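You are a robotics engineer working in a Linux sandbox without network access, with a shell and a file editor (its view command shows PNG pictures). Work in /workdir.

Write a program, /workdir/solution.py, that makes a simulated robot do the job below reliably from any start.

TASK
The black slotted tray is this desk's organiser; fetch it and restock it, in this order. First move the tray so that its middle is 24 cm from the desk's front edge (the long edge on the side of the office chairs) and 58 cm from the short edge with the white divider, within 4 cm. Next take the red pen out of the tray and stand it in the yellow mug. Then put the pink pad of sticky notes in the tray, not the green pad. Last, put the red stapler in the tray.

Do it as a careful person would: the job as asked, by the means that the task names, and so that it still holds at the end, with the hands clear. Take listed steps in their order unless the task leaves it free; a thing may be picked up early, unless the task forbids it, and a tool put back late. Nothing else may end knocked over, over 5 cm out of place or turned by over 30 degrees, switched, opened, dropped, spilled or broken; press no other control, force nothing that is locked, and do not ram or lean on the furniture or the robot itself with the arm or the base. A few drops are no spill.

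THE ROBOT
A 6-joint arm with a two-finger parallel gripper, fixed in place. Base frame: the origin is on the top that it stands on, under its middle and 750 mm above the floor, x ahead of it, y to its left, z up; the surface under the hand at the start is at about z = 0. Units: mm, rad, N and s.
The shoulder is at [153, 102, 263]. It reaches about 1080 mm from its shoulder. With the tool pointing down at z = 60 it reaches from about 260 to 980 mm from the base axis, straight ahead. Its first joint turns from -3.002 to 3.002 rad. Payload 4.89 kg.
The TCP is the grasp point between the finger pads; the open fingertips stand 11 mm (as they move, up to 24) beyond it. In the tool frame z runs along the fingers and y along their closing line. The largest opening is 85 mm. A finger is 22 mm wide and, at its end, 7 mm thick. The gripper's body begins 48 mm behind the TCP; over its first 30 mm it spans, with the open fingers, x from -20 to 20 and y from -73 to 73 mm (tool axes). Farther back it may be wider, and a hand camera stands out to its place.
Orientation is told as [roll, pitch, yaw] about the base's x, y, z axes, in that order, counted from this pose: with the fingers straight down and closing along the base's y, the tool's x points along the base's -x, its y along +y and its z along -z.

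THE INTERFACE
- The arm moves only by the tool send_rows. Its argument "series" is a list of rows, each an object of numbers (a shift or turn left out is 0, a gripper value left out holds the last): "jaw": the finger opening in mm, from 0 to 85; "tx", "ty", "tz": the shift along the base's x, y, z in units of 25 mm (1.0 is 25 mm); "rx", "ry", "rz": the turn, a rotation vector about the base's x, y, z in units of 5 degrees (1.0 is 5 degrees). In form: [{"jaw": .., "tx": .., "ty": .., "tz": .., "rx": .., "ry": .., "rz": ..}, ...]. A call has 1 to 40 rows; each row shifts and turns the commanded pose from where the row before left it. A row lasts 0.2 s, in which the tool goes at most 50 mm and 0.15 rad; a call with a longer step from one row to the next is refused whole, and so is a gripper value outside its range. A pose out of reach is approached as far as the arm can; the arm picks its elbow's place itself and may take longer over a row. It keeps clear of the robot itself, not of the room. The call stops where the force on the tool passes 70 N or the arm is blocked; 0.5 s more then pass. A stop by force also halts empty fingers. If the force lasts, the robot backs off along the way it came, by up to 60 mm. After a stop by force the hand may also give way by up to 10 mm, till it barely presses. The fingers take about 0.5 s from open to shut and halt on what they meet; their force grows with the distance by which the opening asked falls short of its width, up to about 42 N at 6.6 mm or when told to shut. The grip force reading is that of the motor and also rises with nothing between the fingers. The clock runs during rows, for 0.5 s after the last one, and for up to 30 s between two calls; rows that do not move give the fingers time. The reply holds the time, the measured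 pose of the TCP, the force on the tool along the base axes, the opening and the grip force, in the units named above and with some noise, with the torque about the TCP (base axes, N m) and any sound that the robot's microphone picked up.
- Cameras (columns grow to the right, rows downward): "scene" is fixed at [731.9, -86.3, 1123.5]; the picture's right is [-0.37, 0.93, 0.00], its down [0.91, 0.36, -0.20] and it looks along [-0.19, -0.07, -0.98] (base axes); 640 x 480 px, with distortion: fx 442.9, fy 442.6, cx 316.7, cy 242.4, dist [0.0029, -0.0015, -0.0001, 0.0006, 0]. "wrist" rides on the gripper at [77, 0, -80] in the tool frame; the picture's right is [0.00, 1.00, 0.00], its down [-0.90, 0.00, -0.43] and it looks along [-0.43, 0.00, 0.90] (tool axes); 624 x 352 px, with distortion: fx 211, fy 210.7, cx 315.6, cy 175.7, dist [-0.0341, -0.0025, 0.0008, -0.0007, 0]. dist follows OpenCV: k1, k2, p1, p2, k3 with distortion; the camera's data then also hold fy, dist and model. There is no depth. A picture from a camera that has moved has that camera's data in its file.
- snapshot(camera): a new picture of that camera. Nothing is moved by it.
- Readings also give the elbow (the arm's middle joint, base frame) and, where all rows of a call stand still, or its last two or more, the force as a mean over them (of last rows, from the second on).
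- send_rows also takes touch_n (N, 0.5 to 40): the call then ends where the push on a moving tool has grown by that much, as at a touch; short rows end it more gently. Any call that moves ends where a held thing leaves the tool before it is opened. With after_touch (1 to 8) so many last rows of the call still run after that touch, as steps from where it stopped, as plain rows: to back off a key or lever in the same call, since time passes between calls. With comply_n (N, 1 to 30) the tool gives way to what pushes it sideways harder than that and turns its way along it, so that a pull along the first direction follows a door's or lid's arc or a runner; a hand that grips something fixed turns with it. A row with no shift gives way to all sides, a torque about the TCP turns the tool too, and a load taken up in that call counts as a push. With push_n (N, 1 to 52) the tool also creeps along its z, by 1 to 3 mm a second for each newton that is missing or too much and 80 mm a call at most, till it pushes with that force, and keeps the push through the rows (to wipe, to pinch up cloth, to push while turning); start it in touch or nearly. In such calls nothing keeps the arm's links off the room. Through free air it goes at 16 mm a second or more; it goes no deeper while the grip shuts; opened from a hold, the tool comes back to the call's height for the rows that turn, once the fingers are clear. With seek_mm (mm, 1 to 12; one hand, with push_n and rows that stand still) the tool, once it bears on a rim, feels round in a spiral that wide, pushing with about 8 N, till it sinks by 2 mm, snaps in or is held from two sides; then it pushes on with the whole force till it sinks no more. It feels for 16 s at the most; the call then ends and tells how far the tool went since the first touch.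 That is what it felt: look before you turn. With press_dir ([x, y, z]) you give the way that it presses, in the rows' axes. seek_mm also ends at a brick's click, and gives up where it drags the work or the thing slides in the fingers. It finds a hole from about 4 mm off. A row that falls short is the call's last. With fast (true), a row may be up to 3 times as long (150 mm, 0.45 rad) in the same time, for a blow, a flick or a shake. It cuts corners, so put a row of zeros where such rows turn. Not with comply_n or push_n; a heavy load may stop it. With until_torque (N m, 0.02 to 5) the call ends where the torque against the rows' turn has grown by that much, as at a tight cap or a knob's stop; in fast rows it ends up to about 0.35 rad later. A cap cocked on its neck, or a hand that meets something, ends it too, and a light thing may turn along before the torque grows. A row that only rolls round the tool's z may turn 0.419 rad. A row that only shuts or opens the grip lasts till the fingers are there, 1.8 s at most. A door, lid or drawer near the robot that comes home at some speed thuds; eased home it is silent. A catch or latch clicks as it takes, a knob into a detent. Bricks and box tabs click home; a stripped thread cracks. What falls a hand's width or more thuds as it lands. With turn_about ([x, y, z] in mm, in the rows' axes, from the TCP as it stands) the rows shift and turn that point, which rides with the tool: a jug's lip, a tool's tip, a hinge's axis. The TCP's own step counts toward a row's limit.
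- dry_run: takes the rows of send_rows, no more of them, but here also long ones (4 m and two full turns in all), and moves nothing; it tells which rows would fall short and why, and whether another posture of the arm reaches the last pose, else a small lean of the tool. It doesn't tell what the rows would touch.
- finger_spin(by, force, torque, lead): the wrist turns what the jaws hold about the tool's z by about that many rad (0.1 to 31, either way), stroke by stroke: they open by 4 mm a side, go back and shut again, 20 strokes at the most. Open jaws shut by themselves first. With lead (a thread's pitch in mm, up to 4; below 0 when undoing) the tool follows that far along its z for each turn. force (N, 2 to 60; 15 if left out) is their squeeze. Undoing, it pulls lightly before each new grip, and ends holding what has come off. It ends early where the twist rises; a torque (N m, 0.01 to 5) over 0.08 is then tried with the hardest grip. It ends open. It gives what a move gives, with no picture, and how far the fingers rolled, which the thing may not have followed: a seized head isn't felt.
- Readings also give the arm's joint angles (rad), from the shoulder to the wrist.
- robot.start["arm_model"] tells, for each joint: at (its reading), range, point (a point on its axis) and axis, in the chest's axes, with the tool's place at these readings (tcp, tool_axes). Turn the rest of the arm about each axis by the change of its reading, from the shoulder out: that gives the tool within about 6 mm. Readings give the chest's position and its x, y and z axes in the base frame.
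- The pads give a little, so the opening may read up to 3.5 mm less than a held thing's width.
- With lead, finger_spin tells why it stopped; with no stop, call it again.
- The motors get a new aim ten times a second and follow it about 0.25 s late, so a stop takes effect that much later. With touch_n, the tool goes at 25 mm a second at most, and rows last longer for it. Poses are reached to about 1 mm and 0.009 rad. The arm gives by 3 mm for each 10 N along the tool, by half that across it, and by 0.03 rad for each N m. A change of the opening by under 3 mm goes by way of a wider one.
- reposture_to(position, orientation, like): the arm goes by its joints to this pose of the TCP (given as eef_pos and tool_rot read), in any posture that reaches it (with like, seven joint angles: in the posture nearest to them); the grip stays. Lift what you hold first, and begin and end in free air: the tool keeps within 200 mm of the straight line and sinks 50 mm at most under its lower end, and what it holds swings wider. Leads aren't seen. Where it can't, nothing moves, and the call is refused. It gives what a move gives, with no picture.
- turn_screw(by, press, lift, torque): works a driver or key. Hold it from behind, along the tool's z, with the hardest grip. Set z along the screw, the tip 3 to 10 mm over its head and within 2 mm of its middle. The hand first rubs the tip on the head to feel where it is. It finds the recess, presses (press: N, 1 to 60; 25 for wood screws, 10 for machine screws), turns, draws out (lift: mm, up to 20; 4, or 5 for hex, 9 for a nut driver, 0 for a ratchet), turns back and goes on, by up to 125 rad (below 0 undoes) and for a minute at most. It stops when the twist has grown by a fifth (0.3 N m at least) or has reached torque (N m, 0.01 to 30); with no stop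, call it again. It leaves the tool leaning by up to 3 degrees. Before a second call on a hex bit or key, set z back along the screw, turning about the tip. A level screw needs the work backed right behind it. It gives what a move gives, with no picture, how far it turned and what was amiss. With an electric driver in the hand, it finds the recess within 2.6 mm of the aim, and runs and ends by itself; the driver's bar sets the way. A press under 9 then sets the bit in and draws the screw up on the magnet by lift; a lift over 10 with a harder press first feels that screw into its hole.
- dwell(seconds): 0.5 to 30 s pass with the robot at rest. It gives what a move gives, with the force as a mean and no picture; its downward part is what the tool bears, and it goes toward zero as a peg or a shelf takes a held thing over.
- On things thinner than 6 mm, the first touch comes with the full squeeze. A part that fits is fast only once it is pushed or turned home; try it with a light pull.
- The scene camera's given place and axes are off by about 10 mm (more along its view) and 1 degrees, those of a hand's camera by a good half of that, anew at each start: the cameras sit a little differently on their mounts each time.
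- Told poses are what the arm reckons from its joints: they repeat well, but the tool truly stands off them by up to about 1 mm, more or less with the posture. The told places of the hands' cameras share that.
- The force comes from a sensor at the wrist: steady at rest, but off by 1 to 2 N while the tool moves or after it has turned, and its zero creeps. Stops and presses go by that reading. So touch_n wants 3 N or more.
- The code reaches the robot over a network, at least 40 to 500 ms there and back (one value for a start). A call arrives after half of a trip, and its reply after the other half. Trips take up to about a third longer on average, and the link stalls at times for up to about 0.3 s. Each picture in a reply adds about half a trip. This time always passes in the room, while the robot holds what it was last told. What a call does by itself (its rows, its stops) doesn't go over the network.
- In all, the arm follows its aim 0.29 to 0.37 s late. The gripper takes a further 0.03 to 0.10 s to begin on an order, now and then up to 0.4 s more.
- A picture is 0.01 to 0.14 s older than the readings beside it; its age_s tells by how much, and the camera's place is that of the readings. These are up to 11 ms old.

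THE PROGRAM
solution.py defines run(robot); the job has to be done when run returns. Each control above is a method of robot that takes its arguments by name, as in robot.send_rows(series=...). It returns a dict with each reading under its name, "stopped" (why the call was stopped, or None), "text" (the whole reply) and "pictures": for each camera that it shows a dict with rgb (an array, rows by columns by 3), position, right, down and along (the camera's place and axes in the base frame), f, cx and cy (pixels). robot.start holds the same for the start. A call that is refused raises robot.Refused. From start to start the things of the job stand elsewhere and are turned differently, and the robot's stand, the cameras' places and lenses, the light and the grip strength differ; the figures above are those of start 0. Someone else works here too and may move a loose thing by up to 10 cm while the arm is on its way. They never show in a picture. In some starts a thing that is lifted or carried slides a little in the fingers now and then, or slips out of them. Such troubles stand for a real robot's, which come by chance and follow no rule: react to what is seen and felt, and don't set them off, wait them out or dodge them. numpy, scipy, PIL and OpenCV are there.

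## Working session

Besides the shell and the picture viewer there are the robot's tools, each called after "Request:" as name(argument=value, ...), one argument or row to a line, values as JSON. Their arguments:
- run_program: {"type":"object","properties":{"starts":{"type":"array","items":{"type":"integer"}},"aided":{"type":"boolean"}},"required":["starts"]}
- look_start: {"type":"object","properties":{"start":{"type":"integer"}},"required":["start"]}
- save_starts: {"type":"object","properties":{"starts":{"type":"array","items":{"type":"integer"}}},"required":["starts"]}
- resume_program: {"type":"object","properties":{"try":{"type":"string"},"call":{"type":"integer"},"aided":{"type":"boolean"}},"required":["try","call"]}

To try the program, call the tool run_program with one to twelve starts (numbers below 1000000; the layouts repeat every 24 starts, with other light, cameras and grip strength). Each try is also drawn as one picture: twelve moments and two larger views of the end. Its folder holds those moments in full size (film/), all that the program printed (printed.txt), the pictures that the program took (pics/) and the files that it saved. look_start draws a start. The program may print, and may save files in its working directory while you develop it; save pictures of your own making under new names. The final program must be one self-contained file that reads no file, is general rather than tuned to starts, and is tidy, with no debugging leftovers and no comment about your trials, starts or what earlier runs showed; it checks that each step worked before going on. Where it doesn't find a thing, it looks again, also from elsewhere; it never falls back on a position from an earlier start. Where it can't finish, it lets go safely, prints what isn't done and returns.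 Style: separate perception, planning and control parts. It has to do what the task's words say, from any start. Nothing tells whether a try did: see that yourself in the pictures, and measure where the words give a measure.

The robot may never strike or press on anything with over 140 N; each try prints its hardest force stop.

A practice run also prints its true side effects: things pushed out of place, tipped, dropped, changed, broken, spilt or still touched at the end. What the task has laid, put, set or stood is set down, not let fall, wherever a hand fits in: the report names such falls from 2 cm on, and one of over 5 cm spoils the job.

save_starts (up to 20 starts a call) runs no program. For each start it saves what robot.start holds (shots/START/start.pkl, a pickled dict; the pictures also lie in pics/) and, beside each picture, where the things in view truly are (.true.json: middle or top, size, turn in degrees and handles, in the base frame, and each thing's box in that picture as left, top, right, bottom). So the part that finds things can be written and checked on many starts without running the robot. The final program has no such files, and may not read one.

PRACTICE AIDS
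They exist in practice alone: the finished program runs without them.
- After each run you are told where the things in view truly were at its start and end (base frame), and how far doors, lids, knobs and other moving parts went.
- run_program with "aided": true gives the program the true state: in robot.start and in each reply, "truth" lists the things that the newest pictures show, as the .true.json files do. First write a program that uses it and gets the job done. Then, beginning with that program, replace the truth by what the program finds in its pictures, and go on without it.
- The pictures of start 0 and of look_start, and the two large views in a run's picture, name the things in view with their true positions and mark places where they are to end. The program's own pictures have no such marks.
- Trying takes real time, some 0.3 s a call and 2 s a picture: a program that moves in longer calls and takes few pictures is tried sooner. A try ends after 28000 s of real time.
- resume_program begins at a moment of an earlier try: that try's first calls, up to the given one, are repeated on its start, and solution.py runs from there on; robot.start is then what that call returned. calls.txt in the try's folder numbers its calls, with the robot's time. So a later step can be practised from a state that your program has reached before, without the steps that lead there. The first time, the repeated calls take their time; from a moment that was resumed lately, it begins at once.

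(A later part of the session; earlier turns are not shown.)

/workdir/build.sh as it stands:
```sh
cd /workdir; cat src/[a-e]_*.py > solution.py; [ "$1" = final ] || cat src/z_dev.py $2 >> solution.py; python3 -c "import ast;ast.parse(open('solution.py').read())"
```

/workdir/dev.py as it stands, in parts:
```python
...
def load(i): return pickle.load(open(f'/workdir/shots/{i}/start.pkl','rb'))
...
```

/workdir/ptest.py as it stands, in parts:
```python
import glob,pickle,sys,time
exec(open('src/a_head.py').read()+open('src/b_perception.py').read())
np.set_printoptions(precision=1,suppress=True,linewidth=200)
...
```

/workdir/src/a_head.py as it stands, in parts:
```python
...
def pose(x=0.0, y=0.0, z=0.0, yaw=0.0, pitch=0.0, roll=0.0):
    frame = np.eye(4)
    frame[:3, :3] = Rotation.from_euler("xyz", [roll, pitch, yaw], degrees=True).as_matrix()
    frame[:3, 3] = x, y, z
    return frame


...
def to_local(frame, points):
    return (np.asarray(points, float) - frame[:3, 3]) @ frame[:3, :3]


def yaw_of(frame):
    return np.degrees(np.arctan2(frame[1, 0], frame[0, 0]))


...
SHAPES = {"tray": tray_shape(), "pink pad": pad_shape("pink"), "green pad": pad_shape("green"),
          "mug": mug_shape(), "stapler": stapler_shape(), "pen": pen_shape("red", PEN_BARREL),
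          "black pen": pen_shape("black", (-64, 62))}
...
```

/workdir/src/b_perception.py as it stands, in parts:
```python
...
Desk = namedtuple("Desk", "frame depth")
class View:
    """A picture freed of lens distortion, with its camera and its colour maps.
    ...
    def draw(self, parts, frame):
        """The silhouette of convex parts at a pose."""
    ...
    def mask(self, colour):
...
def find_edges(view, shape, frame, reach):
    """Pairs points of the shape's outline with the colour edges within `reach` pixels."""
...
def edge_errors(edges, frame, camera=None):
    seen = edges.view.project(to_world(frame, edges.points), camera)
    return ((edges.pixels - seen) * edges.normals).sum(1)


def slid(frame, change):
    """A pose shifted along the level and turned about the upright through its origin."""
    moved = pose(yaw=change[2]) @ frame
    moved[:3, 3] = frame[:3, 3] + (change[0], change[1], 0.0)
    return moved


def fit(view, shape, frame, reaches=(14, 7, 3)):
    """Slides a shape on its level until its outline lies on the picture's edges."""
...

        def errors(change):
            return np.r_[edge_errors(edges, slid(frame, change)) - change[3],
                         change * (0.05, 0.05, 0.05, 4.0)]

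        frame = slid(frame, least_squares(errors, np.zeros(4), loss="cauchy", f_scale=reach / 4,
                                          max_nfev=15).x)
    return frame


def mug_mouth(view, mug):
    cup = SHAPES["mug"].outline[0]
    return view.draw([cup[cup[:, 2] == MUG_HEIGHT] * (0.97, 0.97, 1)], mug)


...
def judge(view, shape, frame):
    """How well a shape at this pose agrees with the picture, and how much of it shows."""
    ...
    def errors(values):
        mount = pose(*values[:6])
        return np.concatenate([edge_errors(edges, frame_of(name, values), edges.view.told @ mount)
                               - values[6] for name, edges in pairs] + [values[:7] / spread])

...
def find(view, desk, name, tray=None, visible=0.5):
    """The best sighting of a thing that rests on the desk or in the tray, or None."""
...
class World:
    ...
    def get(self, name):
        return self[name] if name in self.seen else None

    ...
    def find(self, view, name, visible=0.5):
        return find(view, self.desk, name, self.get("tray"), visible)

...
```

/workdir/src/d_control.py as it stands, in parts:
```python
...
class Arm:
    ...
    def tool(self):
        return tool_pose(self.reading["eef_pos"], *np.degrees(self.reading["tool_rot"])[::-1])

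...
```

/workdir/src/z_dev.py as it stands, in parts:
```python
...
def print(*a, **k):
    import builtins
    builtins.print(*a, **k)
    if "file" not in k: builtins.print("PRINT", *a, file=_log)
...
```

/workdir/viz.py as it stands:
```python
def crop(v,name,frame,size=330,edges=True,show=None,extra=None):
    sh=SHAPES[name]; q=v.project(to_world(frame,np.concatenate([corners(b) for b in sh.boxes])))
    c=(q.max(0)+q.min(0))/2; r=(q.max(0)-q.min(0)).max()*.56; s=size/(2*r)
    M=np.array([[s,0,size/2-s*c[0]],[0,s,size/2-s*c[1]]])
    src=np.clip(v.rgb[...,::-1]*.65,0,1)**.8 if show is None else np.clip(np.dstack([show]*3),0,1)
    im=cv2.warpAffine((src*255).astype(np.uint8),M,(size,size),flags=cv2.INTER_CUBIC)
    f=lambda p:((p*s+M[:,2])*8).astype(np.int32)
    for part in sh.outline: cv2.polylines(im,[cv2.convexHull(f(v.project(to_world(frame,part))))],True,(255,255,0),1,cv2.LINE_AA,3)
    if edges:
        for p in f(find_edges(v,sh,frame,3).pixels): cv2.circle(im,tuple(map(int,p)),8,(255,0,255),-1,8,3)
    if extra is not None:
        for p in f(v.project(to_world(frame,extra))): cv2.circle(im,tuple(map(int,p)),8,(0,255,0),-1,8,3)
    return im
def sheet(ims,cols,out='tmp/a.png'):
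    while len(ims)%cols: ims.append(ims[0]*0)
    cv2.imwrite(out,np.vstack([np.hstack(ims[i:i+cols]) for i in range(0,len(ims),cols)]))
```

```bash
cd /workdir && cat > rec.py <<'EOF'
import pickle,sys,glob
src=''.join(open(f).read() for f in sorted(glob.glob('/workdir/src/[a-e]_*.py')))
exec(src); exec(open('/workdir/viz.py').read())
def loadrec(run):
    return pickle.load(open(f'/workdir/runs/{run}/rec.pkl','rb'))
def mkview(r):
    p=dict(r['pic']); p['rgb']=cv2.imdecode(p['rgb'],1)
    return View(p,r['white'],*((r['tool'],r['gap'],r['mount']) if r['cam']=='wrist' else ()))
def full(v,items=(),mask=None,edges=True):
    im=(np.clip(v.rgb[...,::-1]*.65,0,1)**.8*255).astype(np.uint8).copy()
    im[~v.valid]=(im[~v.valid]*.7+np.array([50,0,0])).astype(np.uint8)
    if mask is not None: im[mask]=(im[mask]*.5+np.array([0,120,0])).astype(np.uint8)
    for name,frame in items:
        sh=SHAPES[name]
        d=v.draw(sh.outline,frame).astype(np.uint8)
        cv2.drawContours(im,cv2.findContours(d,cv2.RETR_LIST,cv2.CHAIN_APPROX_NONE)[0],-1,(255,255,0),1)
        if edges:
            for p in find_edges(v,sh,frame,6).pixels: cv2.circle(im,tuple(map(int,p*8)),8,(255,0,255),-1,8,3)
    return im
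EOF
python3 - <<'EOF'
exec(open('/workdir/rec.py').read())
R=loadrec('009_start0')
ims=[]
for i,r in enumerate(R[:16]): print(i,r['by'][:3])
for i in (11,12,13,16):
    v=mkview(R[i]); ims.append(full(v,[('tray',R[i]['seen']['tray'])]))
sheet(ims,2)
EOF
```

```text
0 ['rough_front_edge', 'survey', 'g:survey']
1 ['rough_front_edge', 'survey', 'g:survey']
2 ['look_from', 'overviews', 'survey']
3 ['look_from', 'overviews', 'survey']
4 ['look_from', 'overviews', 'survey']
5 ['look_from', 'overviews', 'survey']
6 ['look_from', 'calibrate', 'survey']
7 ['look_from', 'calibrate', 'survey']
8 ['look_from', 'calibrate', 'survey']
9 ['look_from', 'calibrate', 'survey']
10 ['look_from', 'calibrate', 'survey']
11 ['look_from', 'look_at:tray', 'locate:tray']
12 ['look_from', 'plan_grip:tray', 'move_tray:pink pad']
13 ['take:tray', 'transfer:tray', 'move_tray:stapler']
14 ['look_from', 'look_at:tray', 'locate:tray']
15 ['look_from', 'plan_grip:tray', 'move_tray:pink pad']
```

View /workdir/tmp/a.png

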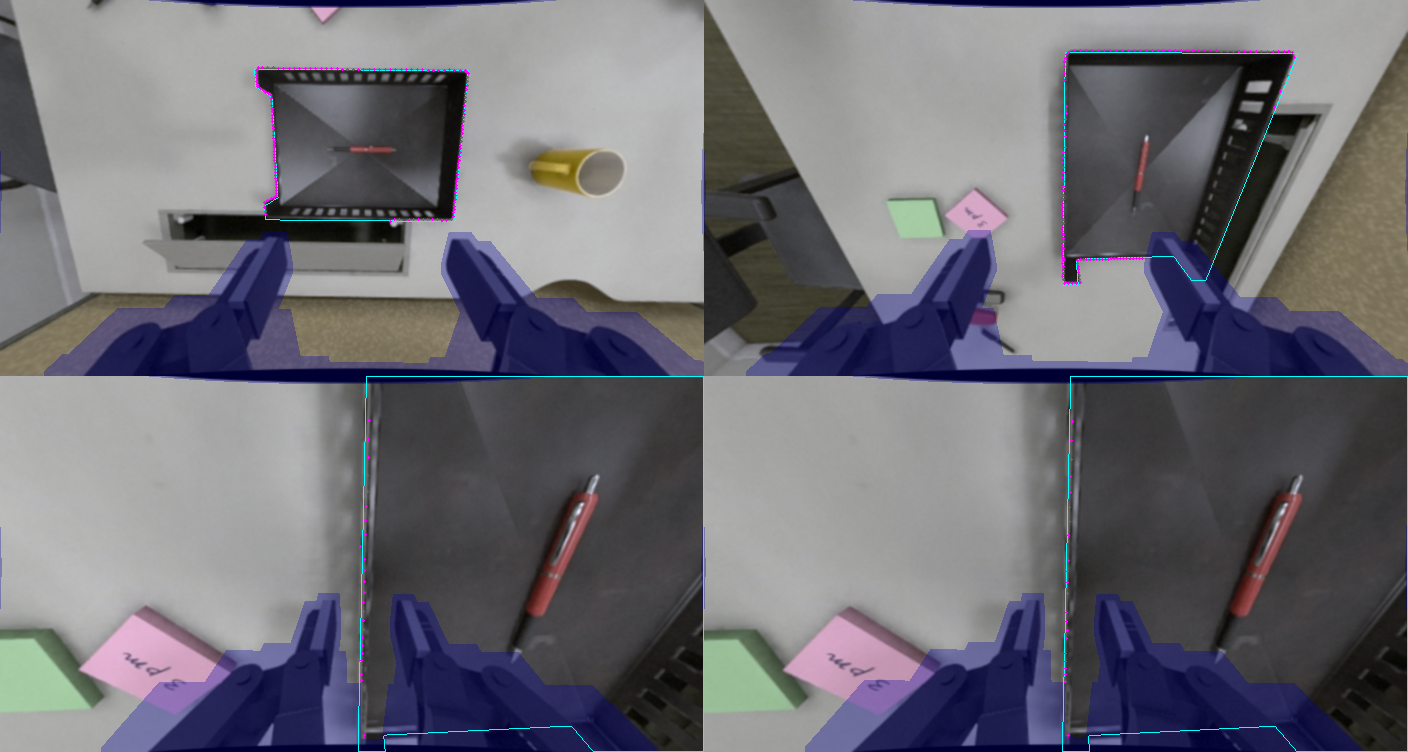

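```bash
cd /workdir && python3 - <<'EOF'
p='src/b_perception.py'; s=open(p).read()
old=s[s.index("        def errors(change):\n            return np.r_[edge_errors(edges, slid"):s.index("def mug_mouth")]
new='''        def errors(change):
            misses = (edge_errors(edges, slid(frame, change)) - change[3]) * 4 / reach
            softened = np.sign(misses) * np.sqrt(np.log1p(misses ** 2)) * reach / 4
            return np.r_[softened, change * (0.25, 0.25, 0.25, 4.0)]

        frame = slid(frame, least_squares(errors, np.zeros(4), max_nfev=15).x)
    return frame


'''
s=s.replace(old,new); open(p,'w').write(s)
EOF
python3 - <<'EOF'
exec(open('/workdir/rec.py').read())
R=loadrec('009_start0')
for i,r in enumerate(R):
    if r['by'][0].startswith('take') or 'plan_grip' in r['by'][1]:
        v=mkview(r); f=r['seen']['tray']; s=judge(v,SHAPES['tray'],fit(v,SHAPES['tray'],f,(10,4))); print(i,s.match,to_local(f,s.pose[:3,3]).round(1))
EOF
cat ptest.py; time python3 ptest.py | tail -30
```

```text
12 0.7780975326819257 [-1.3  0.3  0. ]
13 0.9518618405488526 [-2.7  1.9  0. ]
15 0.7779723026507754 [-0.7  0.5  0. ]
16 0.9421104122990915 [-0.8  1.2  0. ]
18 0.7536018150879183 [-1.1  0.9  0. ]
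19 0.9475026248687566 [-3.3  1.2  0. ]
21 0.762594132853771 [-1.3  0.9  0. ]
22 0.9556499976389479 [-1.9 -0.4  0. ]
24 0.7996525113949186 [-1.1  0.1  0. ]
25 0.9430230820945693 [-2.3  1.3  0. ]
27 0.7721705937152076 [-0.8  0.2  0. ]
28 0.9484381766489052 [-3.   1.6  0. ]
import glob,pickle,sys,time
exec(open('src/a_head.py').read()+open('src/b_perception.py').read())
np.set_printoptions(precision=1,suppress=True,linewidth=200)
def views(run):
    out={}; w={}
    for f in sorted(glob.glob(run+'/snap*.pkl')):
        d=pickle.load(open(f,'rb')); c=list(d['pictures'])[0]; l=d['last']
        tool=tool_pose(l['eef_pos'],*np.degrees(l['tool_rot'])[::-1]) if c=='wrist' else None
        v=View(d['pictures'][c],w.get(c),tool,l['finger_gap']); w[c]=v.white
        T=d['truth']; v.truth=T['things'] if isinstance(T,dict) else T
        out[f.split('_')[-1][:-4]]=v
    return out
def tr(V):
    o={}
    for v in V.values():
        for t in v.truth:
            n=t['name']
            if n=='spare desk': o['desk']=pose(*t['top'],yaw=t['yaw'])
            if 'centre' not in t or 'yaw' not in t: continue
            P=pose(*t['centre'][:2],t['foot_top_z'][0],yaw=t['yaw'])
            if n=='sticky notes': n='green pad' if t['yaw']==-45 else 'pink pad'
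            if n=='letter tray': n='tray'; P=P@pose(yaw=-90)
            if n=='pen' and t['yaw']==-10: continue
            if n=='mug': P=P@pose(x=-19)
            o[n]=P
    return o
def prep(run,verbose=True):
    V=views(run); T=tr(V)
    fr=find_front_edge([V['scene']]); desk=Desk(fr@pose(x=-200),850)
    S={}
    for k in ['s2','c1','c2','c3']:
        for n in ['pink pad','green pad']:
            s=find(V[k],desk,n)
            if s and s.visible>.95: S.setdefault(n,[]).append((V[k],s.pose))
    M,e=calibrate(S)
    for k,v in V.items():
        if v.tool is not None: v.remount(M)
    if verbose: print(run,'mount',M[:3,3],Rotation.from_matrix(M[:3,:3]).as_rotvec(degrees=True),'err %.2f'%e,{k:len(x) for k,x in S.items()})
    return V,T,desk
if __name__=='__main__':
  for run in sorted(glob.glob('runs/007_*')):
    t=time.time(); V,T,desk=prep(run)
    d=measure_desk([V[k] for k in ['s1','s2','c1','c2','tray']])
    if d: D=np.linalg.inv(T['desk'])@d.frame; print('  desk',D[:2,3],'%.2f'%yaw_of(D),d.depth)
    for n,ks in [('tray',['s2','tray','scene']),('pen',['s2','tray','scene']),('mug',['s1','tray','mug','scene']),('pink pad',['s2','pad']),('stapler',['c1','st','scene'])]:
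        o=''
        for k in ks:
            s=find(V[k],desk,n,T['tray'])
            if s is None: o+=f' {k}: - |'; continue
            D=np.linalg.inv(T[n])@s.pose; y=yaw_of(D)
            if 'pad' in n: y=(y+45)%90-45
            o+=f' {k} {D[0,3]:.1f} {D[1,3]:.1f} {y:.0f}° m{s.match:.2f}|'
        print('  ',n,o)
    print('   t %.1f'%(time.time()-t))
   stapler  c1 -5.3 -4.0 -178° m0.94| st 33.3 -1.4 -1° m0.71| scene 3.5 -8.6 -179° m0.94|
   t 2.2
runs/007_start21 mount [-2.4 -5.6  5.9] [-1.   0.2  0.8] err 0.53 {'green pad': 4}
   tray  s2 6.7 1.9 0° m0.86| tray 2.3 2.6 -1° m0.74| scene: - |
   pen  s2 4.8 0.4 -1° m0.82| tray 1.4 2.3 -0° m0.90| scene -13.5 4.0 1° m0.80|
   mug  s1: - | tray -2.3 2.9 -0° m0.78| mug: - | scene: - |
   pink pad  s2 4.1 -2.6 -0° m0.97| pad -0.1 -0.9 -0° m0.96|
   stapler  c1 3.9 -2.7 179° m0.93| st 2.2 -1.0 179° m0.93| scene -3.6 5.1 -179° m0.98|
   t 2.1
runs/007_start22 mount [ 2.7  2.7 -3.1] [-1.1  0.1  0.7] err 0.55 {'pink pad': 3, 'green pad': 4}
   tray  s2 5.7 4.2 0° m0.74| tray 1.0 2.8 -0° m0.71| scene -23.1 21.4 -0° m0.69|
   pen  s2 3.8 2.9 -1° m0.86| tray 0.4 3.7 -1° m0.88| scene -21.8 23.9 -0° m0.84|
   mug  s1: - | tray -5.1 -4.4 3° m0.78| mug: - | scene -31.1 -15.2 3° m0.48|
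   pink pad  s2 0.2 0.6 -1° m0.98| pad 0.5 -1.5 -1° m0.98|
   stapler  c1 3.2 2.3 -178° m0.86| st 3.4 -0.6 -180° m0.94| scene 3.4 -33.0 -179° m0.91|
   t 2.3
runs/007_start3 mount [ 2.7 -1.4 -2.7] [-0.1 -0.3 -0. ] err 0.77 {'pink pad': 2, 'green pad': 3}
   tray  s2 -0.8 -0.2 0° m0.85| tray 1.9 -1.6 1° m0.88| scene 2.7 -10.3 0° m0.84|
   pen  s2 -1.1 1.7 0° m0.85| tray 1.1 -0.1 -0° m0.89| scene 3.9 -8.0 -1° m0.74|
   mug  s1: - | tray 8.3 -0.7 -3° m0.76| mug: - | scene: - |
   pink pad  s2 -0.3 1.9 1° m0.94| pad -0.4 1.9 1° m0.97|
   stapler  c1 2.2 -0.7 -180° m0.94| st 1.0 0.8 -179° m0.96| scene -12.4 2.5 -180° m0.97|
   t 2.0
runs/007_start6 mount [-4.4 -5.   8.5] [-0.2 -0.3 -0.2] err 0.55 {'pink pad': 3, 'green pad': 4}
   tray  s2 0.1 -3.0 1° m0.79| tray 3.8 0.1 0° m0.85| scene -32.3 4.6 0° m0.70|
   pen  s2 -0.8 -0.2 0° m0.89| tray 2.9 0.9 -1° m0.91| scene -31.0 5.5 1° m0.81|
   mug  s1: - | tray 6.4 -3.3 166° m0.81| mug: - | scene: - |
   pink pad  s2 0.7 -0.1 1° m0.93| pad -0.1 -0.1 1° m0.96|
   stapler  c1: - | st 2.9 0.5 -179° m0.92| scene 2.4 29.5 -179° m0.93|
   t 2.2
real	0m18.123s
user	0m17.402s
sys	0m0.956s
```

```bash
cd /workdir && sh build.sh
```

```text
(no output)
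```

Request:
run_program(
  starts=[0],
  aided=true,
)

```text
start 0: the program ran to its end; ended at 310 s after 156 calls; force stops 0; side effects: none; picture: runs/010_start0/film.png
truly, at the start (base frame, mm): letter tray middle [759.0, -174.0, 33.0], turned 45.0 degrees; spare desk top [548.0, -258.0, 0.0], turned -45.0 degrees; pen middle [759.0, -174.0, 9.0], turned -45.0 degrees; mug middle [520.0, 109.0, 48.0], turned -52.0 degrees; sticky notes middle [611.0, -417.0, 5.0], turned 175.0 degrees; letter tray top [759.0, -174.0, 4.0], turned 45.0 degrees; stapler middle [719.0, -594.0, 16.0], turned -145.0 degrees; sticky notes middle [540.0, -493.0, 5.0], turned -45.0 degrees
truly, at the end (base frame, mm): letter tray middle [374.0, -215.0, 33.0], turned 45.0 degrees; spare desk top [548.0, -258.0, 0.0], turned -45.0 degrees; pen middle [478.0, 119.0, 76.0], turned 46.0 degrees; mug middle [502.0, 121.0, 48.0], turned -65.0 degrees; sticky notes middle [324.0, -167.0, 9.0], turned -134.0 degrees; letter tray top [374.0, -215.0, 4.0], turned 45.0 degrees; stapler middle [431.0, -273.0, 20.0], turned 45.0 degrees; stapler arm middle [432.0, -273.0, 45.0], turned to -0.0 degrees (shut 0.0, open 9.0); sticky notes middle [540.0, -493.0, 5.0], turned -45.0 degrees
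truly, parts that move: stapler arm turns from 0 (shut) to 9 (open) degrees: -0 at the start, -0 to -0 on the way, -0 at the end; cable flap turns from 0 (shut) to 88 (open) degrees: 37 at the start, 37 to 37 on the way, 37 at the end
Trying to stand the red pen in the mug: a move ended early (stopped in row 8: the held thing left the tool; the commanded pose is now the measured one).
Trying to put the pink pad in the tray: the fingers met something on their way round the pink pad.
Trying to put the pink pad in the tray: a move ended early (stopped in row 16: the held thing left the tool; the commanded pose is now the measured one).
The job is done.
```

View /workdir/runs/010_start0/film.png

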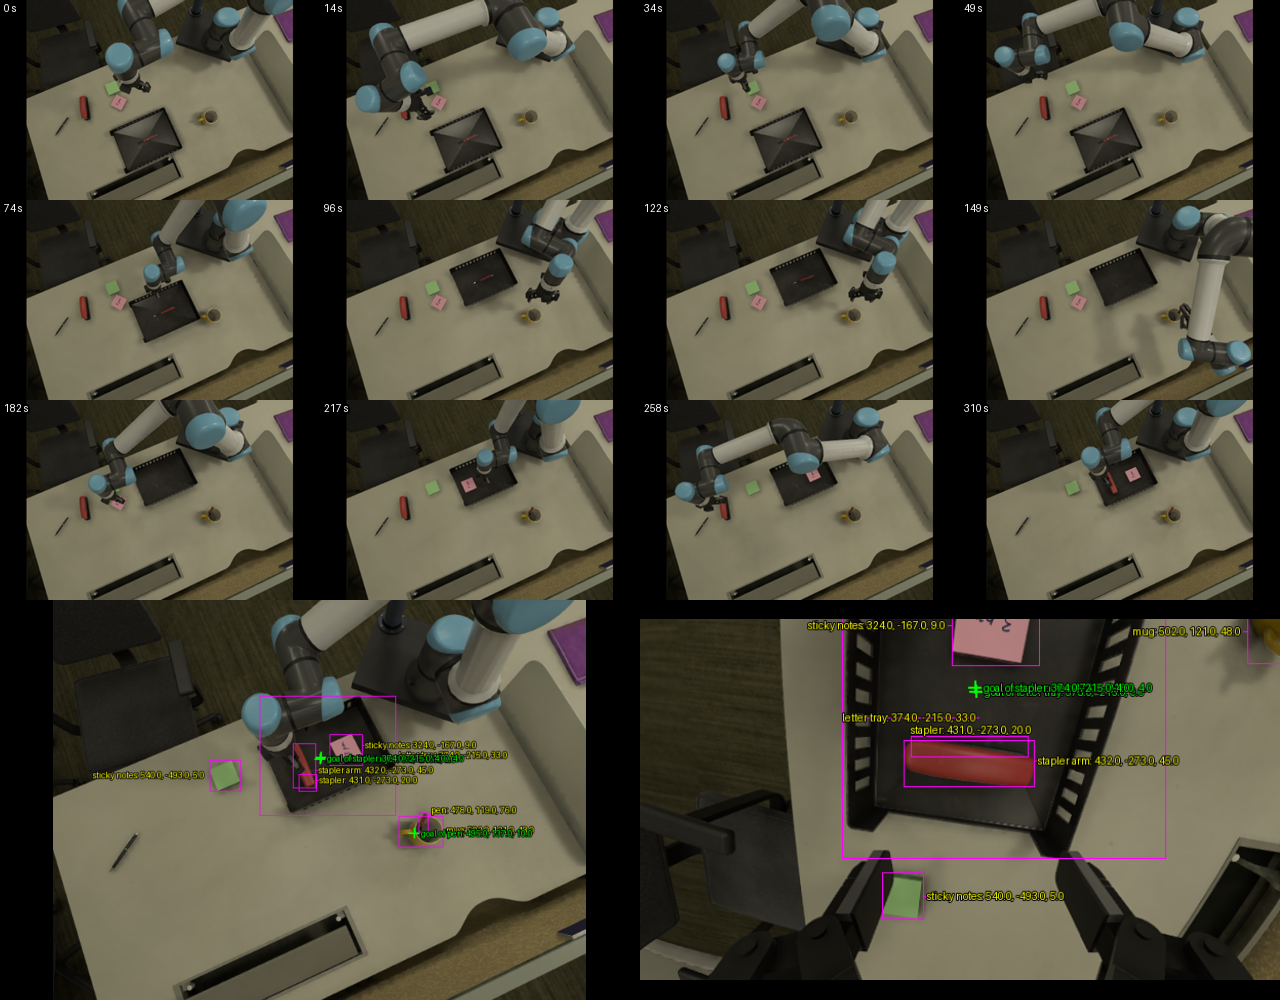

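```bash
cd /workdir && sed -n '25,400p' runs/010_start0/log.txt | sed -e 's/ *\[\] \[0.0s\]//' -e "s/'//g" -e 's/\.0\b//g' | awk '{ if ($1=="snap") print substr($0,1,60); else print substr($0,1,200)}' | head -150
```

```text
send n=1 {} t=45.1 (588,-634,170.3 [0, 0, 24]) gap=85 g=0 F=[-0.2, 0.1, 0.2]
snap 10 wrist [look_from, calibrate, survey] [(letter , [759
calibrate {green pad: 7, pink pad: 4} 0.6093625590292061
survey desk (-204.9,25.9,0 y-45.1) 878 mount (-5.5,-2.7,5.3 y-0.2) [(tray, (760.6,-174.8,0 y-44.6)), (pink pad, (611,-417.2,0 y175)), (green pad, (539.8,-492.8,0 y135)), (pen, (760.3,-174.6,4 y-45.5))
send n=1 {} t=49.2 (588,-635,175.9 [0, 0, 24]) gap=85 g=0 F=[-0.3, -0.1, -0.3]
send n=19 {} t=54 (798,-136,343.2 [-1, 14, 45]) gap=85 g=0.1 F=[-0.3, -1, 0.4]
snap 11 wrist [look_from, look_at:tray, locate:tray] [(lette
locate tray (761,-175.6,0 y-45) [  0.72   1.   434.28] [0.4s]
grip tray (761,-175.6,0 y-45) -> ((673,-264,51.8 [3, 0, -45]), 34) [0.2s]
send n=22 {} t=59.9 (623,-229,251.8 [3, 0, -45]) gap=85 g=0.1 F=[-0.1, 0.8, 0.4]
snap 12 wrist [look_from, plan_grip:tray, move_tray:pink pad
confirm tray m=0.78 d=1.3
grip tray (760.6,-174.4,0 y-45) -> ((672,-263,51.8 [3, 0, -45]), 34) [0.2s]
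tray_spot (374.6,-215.4,0 y-45) mark (374.6,-215.4,0 y-45.1) [0.0s]
carry [(672,-263,65.8 [3, 0, -45]), (479,-223,65.8 [3, 0, -45]), (286,-304,65.8 [3, 0, -45])] [0.5s]
send n=6 {} t=63 (671,-263,108.7 [3, -0, -45]) gap=34.1 g=0.1 F=[0.5, 0.4, 1.3]
send n=19 {touch_n: 5} t=67.6 (672,-263,51.8 [3, -0, -45]) gap=34.1 g=0 F=[0.3, 0.3, 0.3]
snap 13 wrist [take:tray, transfer:tray, move_tray:stapler] 
confirm tray m=0.95 d=0.5
send n=3 {} t=69.5 (672,-263,51.8 [3, -0, -45]) gap=2.8 g=37 F=[1, -0.1, 0.2]  [(mean force, [0.4, 0.51, 0.53])] [0.0s]
send n=1 {} t=70.6 (672,-262,65.9 [2, -0, -45]) gap=2.8 g=37.5 F=[-0.4, 0.5, -3.9]
send n=12 {} t=73.8 (480,-224,65.7 [3, 0, -45]) gap=3.1 g=37.5 F=[0.2, -1.2, -3.7]
send n=13 {} t=77.2 (286,-303,66.5 [3, 0, -45]) gap=2.8 g=37.8 F=[0, 0.4, -4]
send n=7 {touch_n: 6} t=79.4 (285,-304,51.7 [3, -0, -45]) gap=2.8 g=37.3 F=[-0.4, -0.1, -3] stopped in row 7: the force on the tool changed by as much as was asked; the commanded pos [(stopped in row 
send n=3 {} t=80.8 (286,-303,51.8 [3, -0, -45]) gap=34.1 g=0.1 F=[-1, -1, 0.3]  [(mean force, [-0.7, -0.59, -0.22])] [0.0s]
send n=5 {} t=82.6 (286,-303,114.2 [3, -0, -45]) gap=34.1 g=0 F=[-0.6, -0.4, -0.1]
send n=21 {} t=87.6 (336,-255,343.8 [0, 14, -135]) gap=84.9 g=0.1 F=[0, -0.1, 0.2]
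snap 14 wrist [look_from, look_at:tray, locate:tray] [(lette
locate tray (374.1,-216.5,0 y-44.8) [  0.93   1.   435.05] [0.5s]
send n=32 {} t=95.5 (449,108,221.2 [0, -17, 15]) gap=84.9 g=0 F=[-1.6, -0.1, 0]
snap 15 wrist [look_from, look_at:mug, locate:mug] [(letter 
locate mug (496.4,137.4,0 y-65.2) [  0.73   1.   308.52] [0.2s]
send n=15 {} t=99.7 (398,-233,198.9 [0, 6, -34]) gap=84.9 g=0.1 F=[-0.5, -0.4, 0.1]
snap 16 wrist [look_from, look_at:pen, locate:pen] [(letter 
locate pen (374.7,-214.2,4 y-45.5) [  0.89   1.   277.62] [0.2s]
grip pen (374.7,-214.2,4 y-45.5) -> ((344,-183,28.9 [0, 0, -46]), 30) [0.0s]
send n=4 {} t=101.7 (344,-183,133.9 [-0, 0, -46]) gap=84.9 g=0 F=[-0.6, -1, 0.4]
snap 17 wrist [look_from, plan_grip:pen, stand_pen] [(letter
grip pen (375.1,-214.6,4 y-45) -> ((344,-183,28.9 [0, 0, -45]), 30) [0.0s]
send n=1 {} t=103.8 (344,-183,109 [0, 0, -45]) gap=30.4 g=0.1 F=[-0.7, 0.2, 0.7]
send n=5 {} t=105.8 (344,-183,51.2 [0, 0, -45]) gap=30.4 g=0.1 F=[0.2, -1, 0.8]
send n=10 {touch_n: 4} t=108.5 (344,-184,27.5 [0, 0, -45]) gap=30.4 g=0.1 F=[0.3, 1, 1.5] stopped in row 10: the force on the tool changed by as much as was asked; the commanded po [(stopped in row 10
send n=1 {} t=109.4 (344,-183,28.5 [0, 0, -45]) gap=30.4 g=0.1 F=[-0.2, 0.7, 0.8]
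snap 18 wrist [take:pen, stand_pen, see_to] [(letter , [374,
confirm pen m=0.89 d=0.7
send n=3 {} t=111.3 (344,-183,28.5 [0, 0, -45]) gap=12.1 g=41.8 F=[-0.3, 0.7, 1.2]  [(mean force, [-0.2, 0.64, 0.95])] [0.0s]
send n=8 {} t=114.2 (344,-183,145.9 [0, 0, -45]) gap=0 g=33.5 F=[0, 1, -0.9] stopped in row 8: the held thing left the tool; the commanded pose is now the measured one [(stopped in row 8, the held thi
PRINT Trying to stand the red pen in the mug: a move ended early (stopped in row 8: the held thing left the tool; the commanded pose is now the measured one).
send n=2 {} t=115.5 (344,-183,145.8 [0, 0, -45]) gap=30.1 g=0 F=[-0.1, 0.7, -0.6]  [(mean force, [-0.11, 0.97, -0.8])] [0.0s]
send n=3 {} t=116.9 (344,-183,188.9 [0, 0, -45]) gap=30.1 g=0 F=[-0.5, 1, 0]
send n=17 {} t=121.2 (437,118,221.4 [-0, -17, 17]) gap=30.1 g=0 F=[-1.6, 1, -0.8]
send n=1 {} t=122.1 (438,120,221.4 [0, -18, 18]) gap=84.9 g=0.1 F=[-0.8, 0.8, -0.6]
snap 19 wrist [look_from, look_at:mug, locate:mug] [(letter 
locate mug (497,137.5,0 y-67.3) [  0.74   1.   311.24] [0.1s]
send n=15 {} t=126.3 (400,-231,198.5 [0, 7, -34]) gap=84.9 g=0.1 F=[0.3, 1.2, -0.4]
snap 20 wrist [look_from, look_at:pen, locate:pen] [(letter 
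locate pen (375.2,-211.9,4 y-47.6) [  0.86   1.   277.72] [0.2s]
grip pen (375.2,-211.9,4 y-47.6) -> ((346,-179,28.9 [0, 0, -48]), 30) [0.0s]
send n=4 {} t=128.3 (346,-180,133.8 [0, 0, -47]) gap=84.9 g=0.1 F=[-0.4, 1.2, -0.3]
snap 21 wrist [look_from, plan_grip:pen, stand_pen] [(letter
grip pen (376.2,-212.5,4 y-47.2) -> ((346,-180,28.9 [0, 0, -47]), 30) [0.0s]
send n=1 {} t=130.3 (346,-180,109 [0, 0, -47]) gap=30.1 g=0.1 F=[0, 1, -0.8]
send n=5 {} t=132.1 (346,-181,51.4 [0, 0, -47]) gap=30.1 g=0.1 F=[-0.3, 0.9, 0.3]
send n=10 {touch_n: 4} t=134.9 (346,-180,27.7 [0, 0, -47]) gap=30.1 g=0.1 F=[0.3, 0.7, 0.2] stopped in row 10: the force on the tool changed by as much as was asked; the commanded po [(stopped in row 
send n=1 {} t=135.8 (346,-180,28.7 [0, 0, -47]) gap=30.1 g=0 F=[0.3, 0.5, 0]
snap 22 wrist [take:pen, stand_pen, see_to] [(letter , [373,
confirm pen m=0.91 d=1.5
send n=3 {} t=137.7 (346,-180,28.7 [0, 0, -47]) gap=12.4 g=42 F=[0.4, 0.3, -0.2]  [(mean force, [0.37, 0.12, -0.25])] [0.0s]
send n=7 {} t=139.9 (346,-180,145.3 [0, 0, -47]) gap=12.4 g=42.1 F=[0.4, 0, -0.3]
pen_drop held (-44,0,24.9 [0, 0, 0]) mug (497,137.5,0 y-67.3) (494,134,121.4 [0, 76, 45]) [0.0s]
send n=3 {} t=141.3 (346,-180,189.5 [0, 0, -47]) gap=12.4 g=42.1 F=[0.6, -0.2, -0.4]
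send n=34 {} t=149 (494,133,282.5 [-1, 76, 44]) gap=12.4 g=41.7 F=[2.1, -2.3, -0.1]
send n=4 {} t=150.6 (494,135,231.2 [-1, 76, 44]) gap=12.4 g=41.7 F=[3.2, -1.9, 0.6]
snap 23 wrist [aim_pen, stand_pen, see_to] [(letter , [373, 
pen_drop held (-43,0,21.9 [-0, -4, 0]) mug (497,137.5,0 y-67.3) (484,124,118.1 [-0, 76, 45]) [0.0s]
send n=1 {} t=151.8 (484,124,228.2 [1, 76, 46]) gap=12.4 g=41.5 F=[2.8, -1.8, 0]
snap 24 wrist [aim_pen, stand_pen, see_to] [(letter , [373, 
pen_drop held (-43,0,21.7 [-0, -4, 0]) mug (497,137.5,0 y-67.3) (484,124,118 [0, 76, 45]) [0.0s]
send n=39 {touch_n: 3} t=160.3 (484,124,121.9 [1, 76, 46]) gap=12.4 g=41.6 F=[0.4, 0, 1.7] stopped in row 38: the force on the tool changed by as much as was asked; the commanded po [(stopped in row 3
send n=4 {touch_n: 3} t=161.4 (484,124,121.8 [1, 76, 46]) gap=12.4 g=41.4 F=[0.6, 0.2, 1.1] stopped in row 2: the force on the tool changed by as much as was asked; the commanded pos [(stopped in row 
send n=3 {} t=163.1 (484,124,121.7 [1, 76, 46]) gap=30.4 g=0 F=[-0.2, 0.6, -0.5]  [(mean force, [-0.05, 0.35, 0])] [0.0s]
send n=8 {} t=165.4 (514,154,157.7 [1, 76, 46]) gap=30.4 g=0 F=[-0.4, -0.7, -0.1]
send n=2 {} t=166.6 (486,145,200.9 [1, 76, 46]) gap=30.4 g=0 F=[-0.2, -0.2, -0.7]
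send n=24 {} t=172.2 (439,119,221.1 [0, -17, 18]) gap=30.4 g=0.1 F=[-3.1, 2.3, -1.5]
send n=1 {} t=173.8 (439,119,222.2 [-0, -18, 17]) gap=85 g=0 F=[-3.3, 2, -1.6]
snap 25 wrist [look_from, look_at:mug, locate:mug] [(letter 
locate mug (496.6,137.4,0 y-64.5) [  0.74   1.   311.62] [0.2s]
send n=20 {} t=179 (634,-436,198.4 [0, 7, -37]) gap=85 g=0 F=[-1.9, 2.2, -0.8]
snap 26 wrist [look_from, look_at:pink pad, locate:pink pad]
locate pink pad (610.7,-417.5,0 y85) [  0.99   1.   283.68] [0.3s]
grip pink pad (610.7,-417.5,0 y85) -> ((611,-417,15.4 [0, 0, -5]), 85) [0.0s]
send n=8 {} t=181.9 (610,-418,121 [-0, -0, -5]) gap=85 g=0 F=[-2.2, 1.7, -0.8]
snap 27 wrist [look_from, plan_grip:pink pad, stock:pink pad
grip pink pad (610.9,-417.4,0 y175) -> ((611,-417,15.4 [0, 0, -5]), 85) [0.0s]
spot_in_tray (324.4,-167.1,4 y135.2) [0.0s]
carry [(611,-417,39.4 [0, 0, -5]), (324,-167,39.4 [0, 0, -45])] [0.3s]
send n=1 {} t=183.6 (611,-417,95.5 [0, 0, -5]) gap=85 g=0.1 F=[-2.9, 2.6, -0.5]
send n=5 {} t=185.4 (611,-418,35.4 [-0, -0, -5]) gap=85 g=0 F=[-2.5, 2, -0.5]
send n=10 {touch_n: 4} t=187.5 (611,-418,21 [0, -0, -5]) gap=85 g=0.6 F=[-0.7, -0.5, 0.4] stopped in row 8: the force on the tool changed by as much as was asked; the commanded pos [(stopped in row 8,
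send n=5 {touch_n: 4} t=188.7 (611,-417,21.1 [0, -0, -5]) gap=85 g=0.4 F=[0.1, -0.2, 1.2] stopped in row 3: the force on the tool changed by as much as was asked; the commanded pos [(stopped in row 3,
send n=1 {} t=189.7 (611,-417,24.9 [-0, -0, -5]) gap=85 g=0.1 F=[1.2, -0.2, -0.5]
PRINT Trying to put the pink pad in the tray: the fingers met something on their way round the pink pad.
send n=10 {} t=192.5 (611,-417,176.6 [-0, -0, -5]) gap=85 g=0.1 F=[0.5, 0.4, -0.4]
send n=8 {} t=194.9 (634,-436,199.3 [0, 7, -37]) gap=85 g=0.1 F=[1.3, 0.1, -0.3]
snap 28 wrist [look_from, look_at:pink pad, locate:pink pad]
send n=3 {} t=196.7 (604,-369,198.5 [0, 6, -34]) gap=85 g=0.1 F=[1.2, 0.2, -0.6]
snap 29 wrist [look_from, look_at:pink pad, locate:pink pad]
locate pink pad (578.3,-351.7,0 y0.9) [  0.99   1.   283.18] [0.4s]
grip pink pad (578.3,-351.7,0 y0.9) -> ((578,-352,15.4 [0, 0, -89]), 85) [0.0s]
send n=13 {} t=200.5 (578,-351,120.9 [-0, 0, -89]) gap=85 g=0.1 F=[1.5, 0.9, 0.1]
snap 30 wrist [look_from, plan_grip:pink pad, stock:pink pad
grip pink pad (578.6,-351.7,0 y90.9) -> ((579,-352,15.4 [0, 0, -89]), 85) [0.0s]
spot_in_tray (324.4,-167.1,4 y135.2) [0.0s]
carry [(579,-352,39.4 [0, 0, -89]), (539,-380,39.4 [0, 0, -45]), (324,-167,39.4 [0, 0, -45])] [0.4s]
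send n=1 {} t=202.2 (578,-351,95.5 [-0, 0, -89]) gap=85 g=0.1 F=[0.9, 1, 0]
send n=5 {} t=204 (579,-352,35.7 [0, -0, -89]) gap=85 g=0 F=[0.4, 1.2, -0.1]
send n=10 {touch_n: 4} t=206.7 (579,-352,11.1 [0, -0, -89]) gap=85 g=0.7 F=[0.9, -0.3, 1.1] stopped in row 10: the force on the tool changed by as much as was asked; the commanded po [(stopped in row 
send n=1 {} t=207.8 (579,-352,15.3 [0, -0, -89]) gap=85 g=0.1 F=[1, -0.2, -0.6]
snap 31 wrist [take:pink pad, transfer:pink pad, stock:pink 
confirm pink pad m=0.96 d=0.3
send n=3 {} t=209.6 (579,-352,15.5 [0, -0, -89]) gap=76 g=42 F=[0.9, -0.6, 0.3]  [(mean force, [0.66, -0.32, 0.09])] [0.0s]
send n=2 {} t=210.8 (579,-352,38.9 [0, -0, -89]) gap=76 g=41.7 F=[0.8, -0.8, -1.5]
send n=9 {} t=213.4 (539,-381,39.5 [-0, 0, -45]) gap=76 g=42.2 F=[0.2, -0.9, 0.3]
send n=19 {} t=217.1 (370,-212,40.3 [0, -1, -45]) gap=62 g=0.1 F=[0.3, 0, 0.4] stopped in row 16: the held thing left the tool; the commanded pose is now the measured on [(stopped in row 16, the held 
PRINT Trying to put the pink pad in the tray: a move ended early (stopped in row 16: the held thing left the tool; the commanded pose is now the measured one).
send n=2 {} t=218.5 (370,-212,40.3 [0, -1, -45]) gap=85 g=0 F=[0.6, 0, 0.2]  [(mean force, [0.3, -0.08, 0.3])] [0.0s]
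send n=9 {} t=221.1 (370,-212,176.6 [0, -1, -45]) gap=85 g=0 F=[0.6, -0.5, -0.7]
send n=4 {} t=222.7 (394,-228,198.9 [0, 6, -34]) gap=85 g=0 F=[-0.4, 0, -1]
snap 32 wrist [look_from, look_at:pink pad, locate:pink pad]
send n=4 {} t=224.6 (467,-303,199 [-0, 6, -37]) gap=85 g=0 F=[-0.1, -1, -0.2]
snap 33 wrist [look_from, look_at:pink pad, locate:pink pad]
locate pink pad (441.8,-284.1,4 y134.9) [  0.98   1.   279.91] [0.4s]
grip pink pad (441.8,-284.1,4 y134.9) -> ((442,-284,19.4 [0, 0, -45]), 85) [0.0s]
send n=3 {} t=226.4 (441,-284,125.6 [0, 0, -45]) gap=85 g=0.1 F=[0.1, -0.5, -0.4]
snap 34 wrist [look_from, plan_grip:pink pad, stock:pink pad
grip pink pad (441.8,-284.8,4 y134.7) -> ((442,-285,19.4 [0, 0, -45]), 85) [0.0s]
spot_in_tray (324.4,-167.1,4 y135.2) [0.0s]
carry [(442,-285,29.4 [0, 0, -45]), (324,-167,29.4 [0, 0, -45])] [0.0s]
send n=1 {} t=227.9 (441,-285,95 [0, 0, -45]) gap=85 g=0.1 F=[0.5, -0.7, 0.5]
send n=5 {} t=229.7 (442,-285,39.1 [-0, -0, -45]) gap=85 g=0.1 F=[0.2, -0.9, 0.2]
send n=10 {touch_n: 4} t=232.5 (442,-285,14.8 [0, -0, -45]) gap=85 g=0.1 F=[-0.6, -0.5, 1.4] stopped in row 10: the force on the tool changed by as much as was asked; the commanded po [(stopped in row
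send n=1 {} t=233.5 (442,-285,19.1 [0, -0, -45]) gap=85 g=0 F=[-0.1, -0.2, -0.9]
snap 35 wrist [take:pink pad, transfer:pink pad, stock:pink 
confirm pink pad m=0.97 d=1
send n=3 {} t=235.6 (442,-285,19.4 [0, -0, -45]) gap=76 g=41.6 F=[0.3, -0.4, -0.2]  [(mean force, [0.24, -0.34, -0.41])] [0.0s]
send n=1 {} t=236.7 (442,-285,29.3 [-0, 0, -45]) gap=76 g=42.1 F=[0, 0.3, -1.9]
send n=10 {} t=239.5 (324,-166,29.2 [-0, -0, -45]) gap=76 g=41.9 F=[-0.3, 0.2, -0.7]
send n=1 {} t=240.5 (324,-168,29.5 [0, 0, -45]) gap=76 g=41.7 F=[-0.1, 0.7, -0.6]
send n=5 {touch_n: 4} t=242.3 (324,-168,19.5 [0, 0, -45]) gap=76 g=41.8 F=[-0.3, -0.2, 1.1] stopped in row 5: the force on the tool changed by as much as was asked; the commanded pos [(stopped in row 
send n=3 {} t=244.1 (324,-168,19.4 [0, 0, -45]) gap=84.9 g=0 F=[-0.8, -0.4, 0.1]  [(mean force, [-0.58, -0.42, 0.33])] [0.0s]
```

```bash
cd /workdir && cat >> rec.py <<'EOF'
def P(T): return None if T is None else f"({T[0,3]:.0f},{T[1,3]:.0f} y{yaw_of(T):.0f})"
def truths(r):
    T=r['truth'] or []; T=T['things'] if isinstance(T,dict) else T; o={}
    for t in T:
        n=t['name']
        if n=='spare desk': o['desk']=pose(*t['top'],yaw=t['yaw'])
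        if 'centre' not in t or 'yaw' not in t: continue
        Q=pose(*t['centre'][:2],t['foot_top_z'][0],yaw=t['yaw'])
        if n=='sticky notes': n='green pad' if t['yaw']==-45 else 'pink pad'
        if n=='letter tray': n='tray'; Q=Q@pose(yaw=-90)
        if n=='pen' and t['yaw']==-10: n='black pen'
        if n=='mug': Q=Q@pose(x=-18)
        if n=='stapler': Q=Q@pose(yaw=180)
        o[n]=Q
    return o
EOF
python3 - <<'EOF'
exec(open('/workdir/rec.py').read())
R=loadrec('010_start0')
for i in range(2,17): print(i,R[i]['by'][:2],P(R[i]['seen'].get('mug')),P(truths(R[i]).get('mug')))
ims=[]
for i in (2,3,11,15,23,24):
    r=dict(R[i]); r['mount']=R[-1]['mount']; v=mkview(r); s=find(v,Desk(*R[-1]['desk']),'mug'); print(i,s and (P(s.pose),s[1:]))
    it=[('mug',s.pose)] if s else []
    if r['held'] is not None: it+=[('pen',v.tool@r['held'])]
    ims.append(full(v,it,v.mask('yellow')))
sheet(ims,2)
print([t for t in R[24]['truth'] if t['name']=='pen'], R[24]['tool'].round(2))
print([t for t in R[25]['truth'] if t['name'] in('pen','mug')])
EOF
```

```text
2 ['look_from', 'overviews'] None (509,123 y-52)
3 ['look_from', 'overviews'] None (509,123 y-52)
4 ['look_from', 'overviews'] None (509,123 y-52)
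5 ['look_from', 'overviews'] None (509,123 y-52)
6 ['look_from', 'calibrate'] None (509,123 y-52)
7 ['look_from', 'calibrate'] None (509,123 y-52)
8 ['look_from', 'calibrate'] None (509,123 y-52)
9 ['look_from', 'calibrate'] None (509,123 y-52)
10 ['look_from', 'calibrate'] None (509,123 y-52)
11 ['look_from', 'look_at:tray'] None (509,123 y-52)
12 ['look_from', 'plan_grip:tray'] (509,124 y120) (509,123 y-52)
13 ['take:tray', 'transfer:tray'] (509,124 y120) (509,123 y-52)
14 ['look_from', 'look_at:tray'] (509,124 y120) (494,137 y-65)
15 ['look_from', 'look_at:mug'] (509,124 y120) (494,137 y-65)
16 ['look_from', 'look_at:pen'] (496,137 y-65) (494,137 y-65)
2 None
3 None
11 ('(509,124 y120)', (np.float64(0.7698149027052682), np.float64(1.0), np.float64(586.9491621195336)))
15 ('(496,137 y-65)', (np.float64(0.7326007326007326), np.float64(1.0), np.float64(308.51925688812634)))
23 None
24 None
[{'name': 'pen', 'centre': [478.0, 118.0, 183.0], 'size': [142.0, 12.0, 10.0], 'yaw': 46.0, 'tilt': 101, 'foot_top_z': [112.0, 253.0]}] [[-1.700e-01 -7.000e-01 -6.900e-01  4.837e+02]
 [-1.700e-01  7.100e-01 -6.800e-01  1.235e+02]
 [ 9.700e-01  0.000e+00 -2.400e-01  2.282e+02]
 [ 0.000e+00  0.000e+00  0.000e+00  1.000e+00]]
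[{'name': 'pen', 'centre': [478.0, 119.0, 76.0], 'size': [142.0, 12.0, 10.0], 'yaw': 46.0, 'tilt': 102, 'foot_top_z': [5.0, 147.0]}, {'name': 'mug', 'centre': [502.0, 121.0, 48.0], 'size': [116.0, 78.0, 95.0], 'yaw': -65.0, 'tilt': 0, 'foot_top_z': [0.0, 95.0], 'handles': [[524.0, 72.0, 56.0]]}]
```

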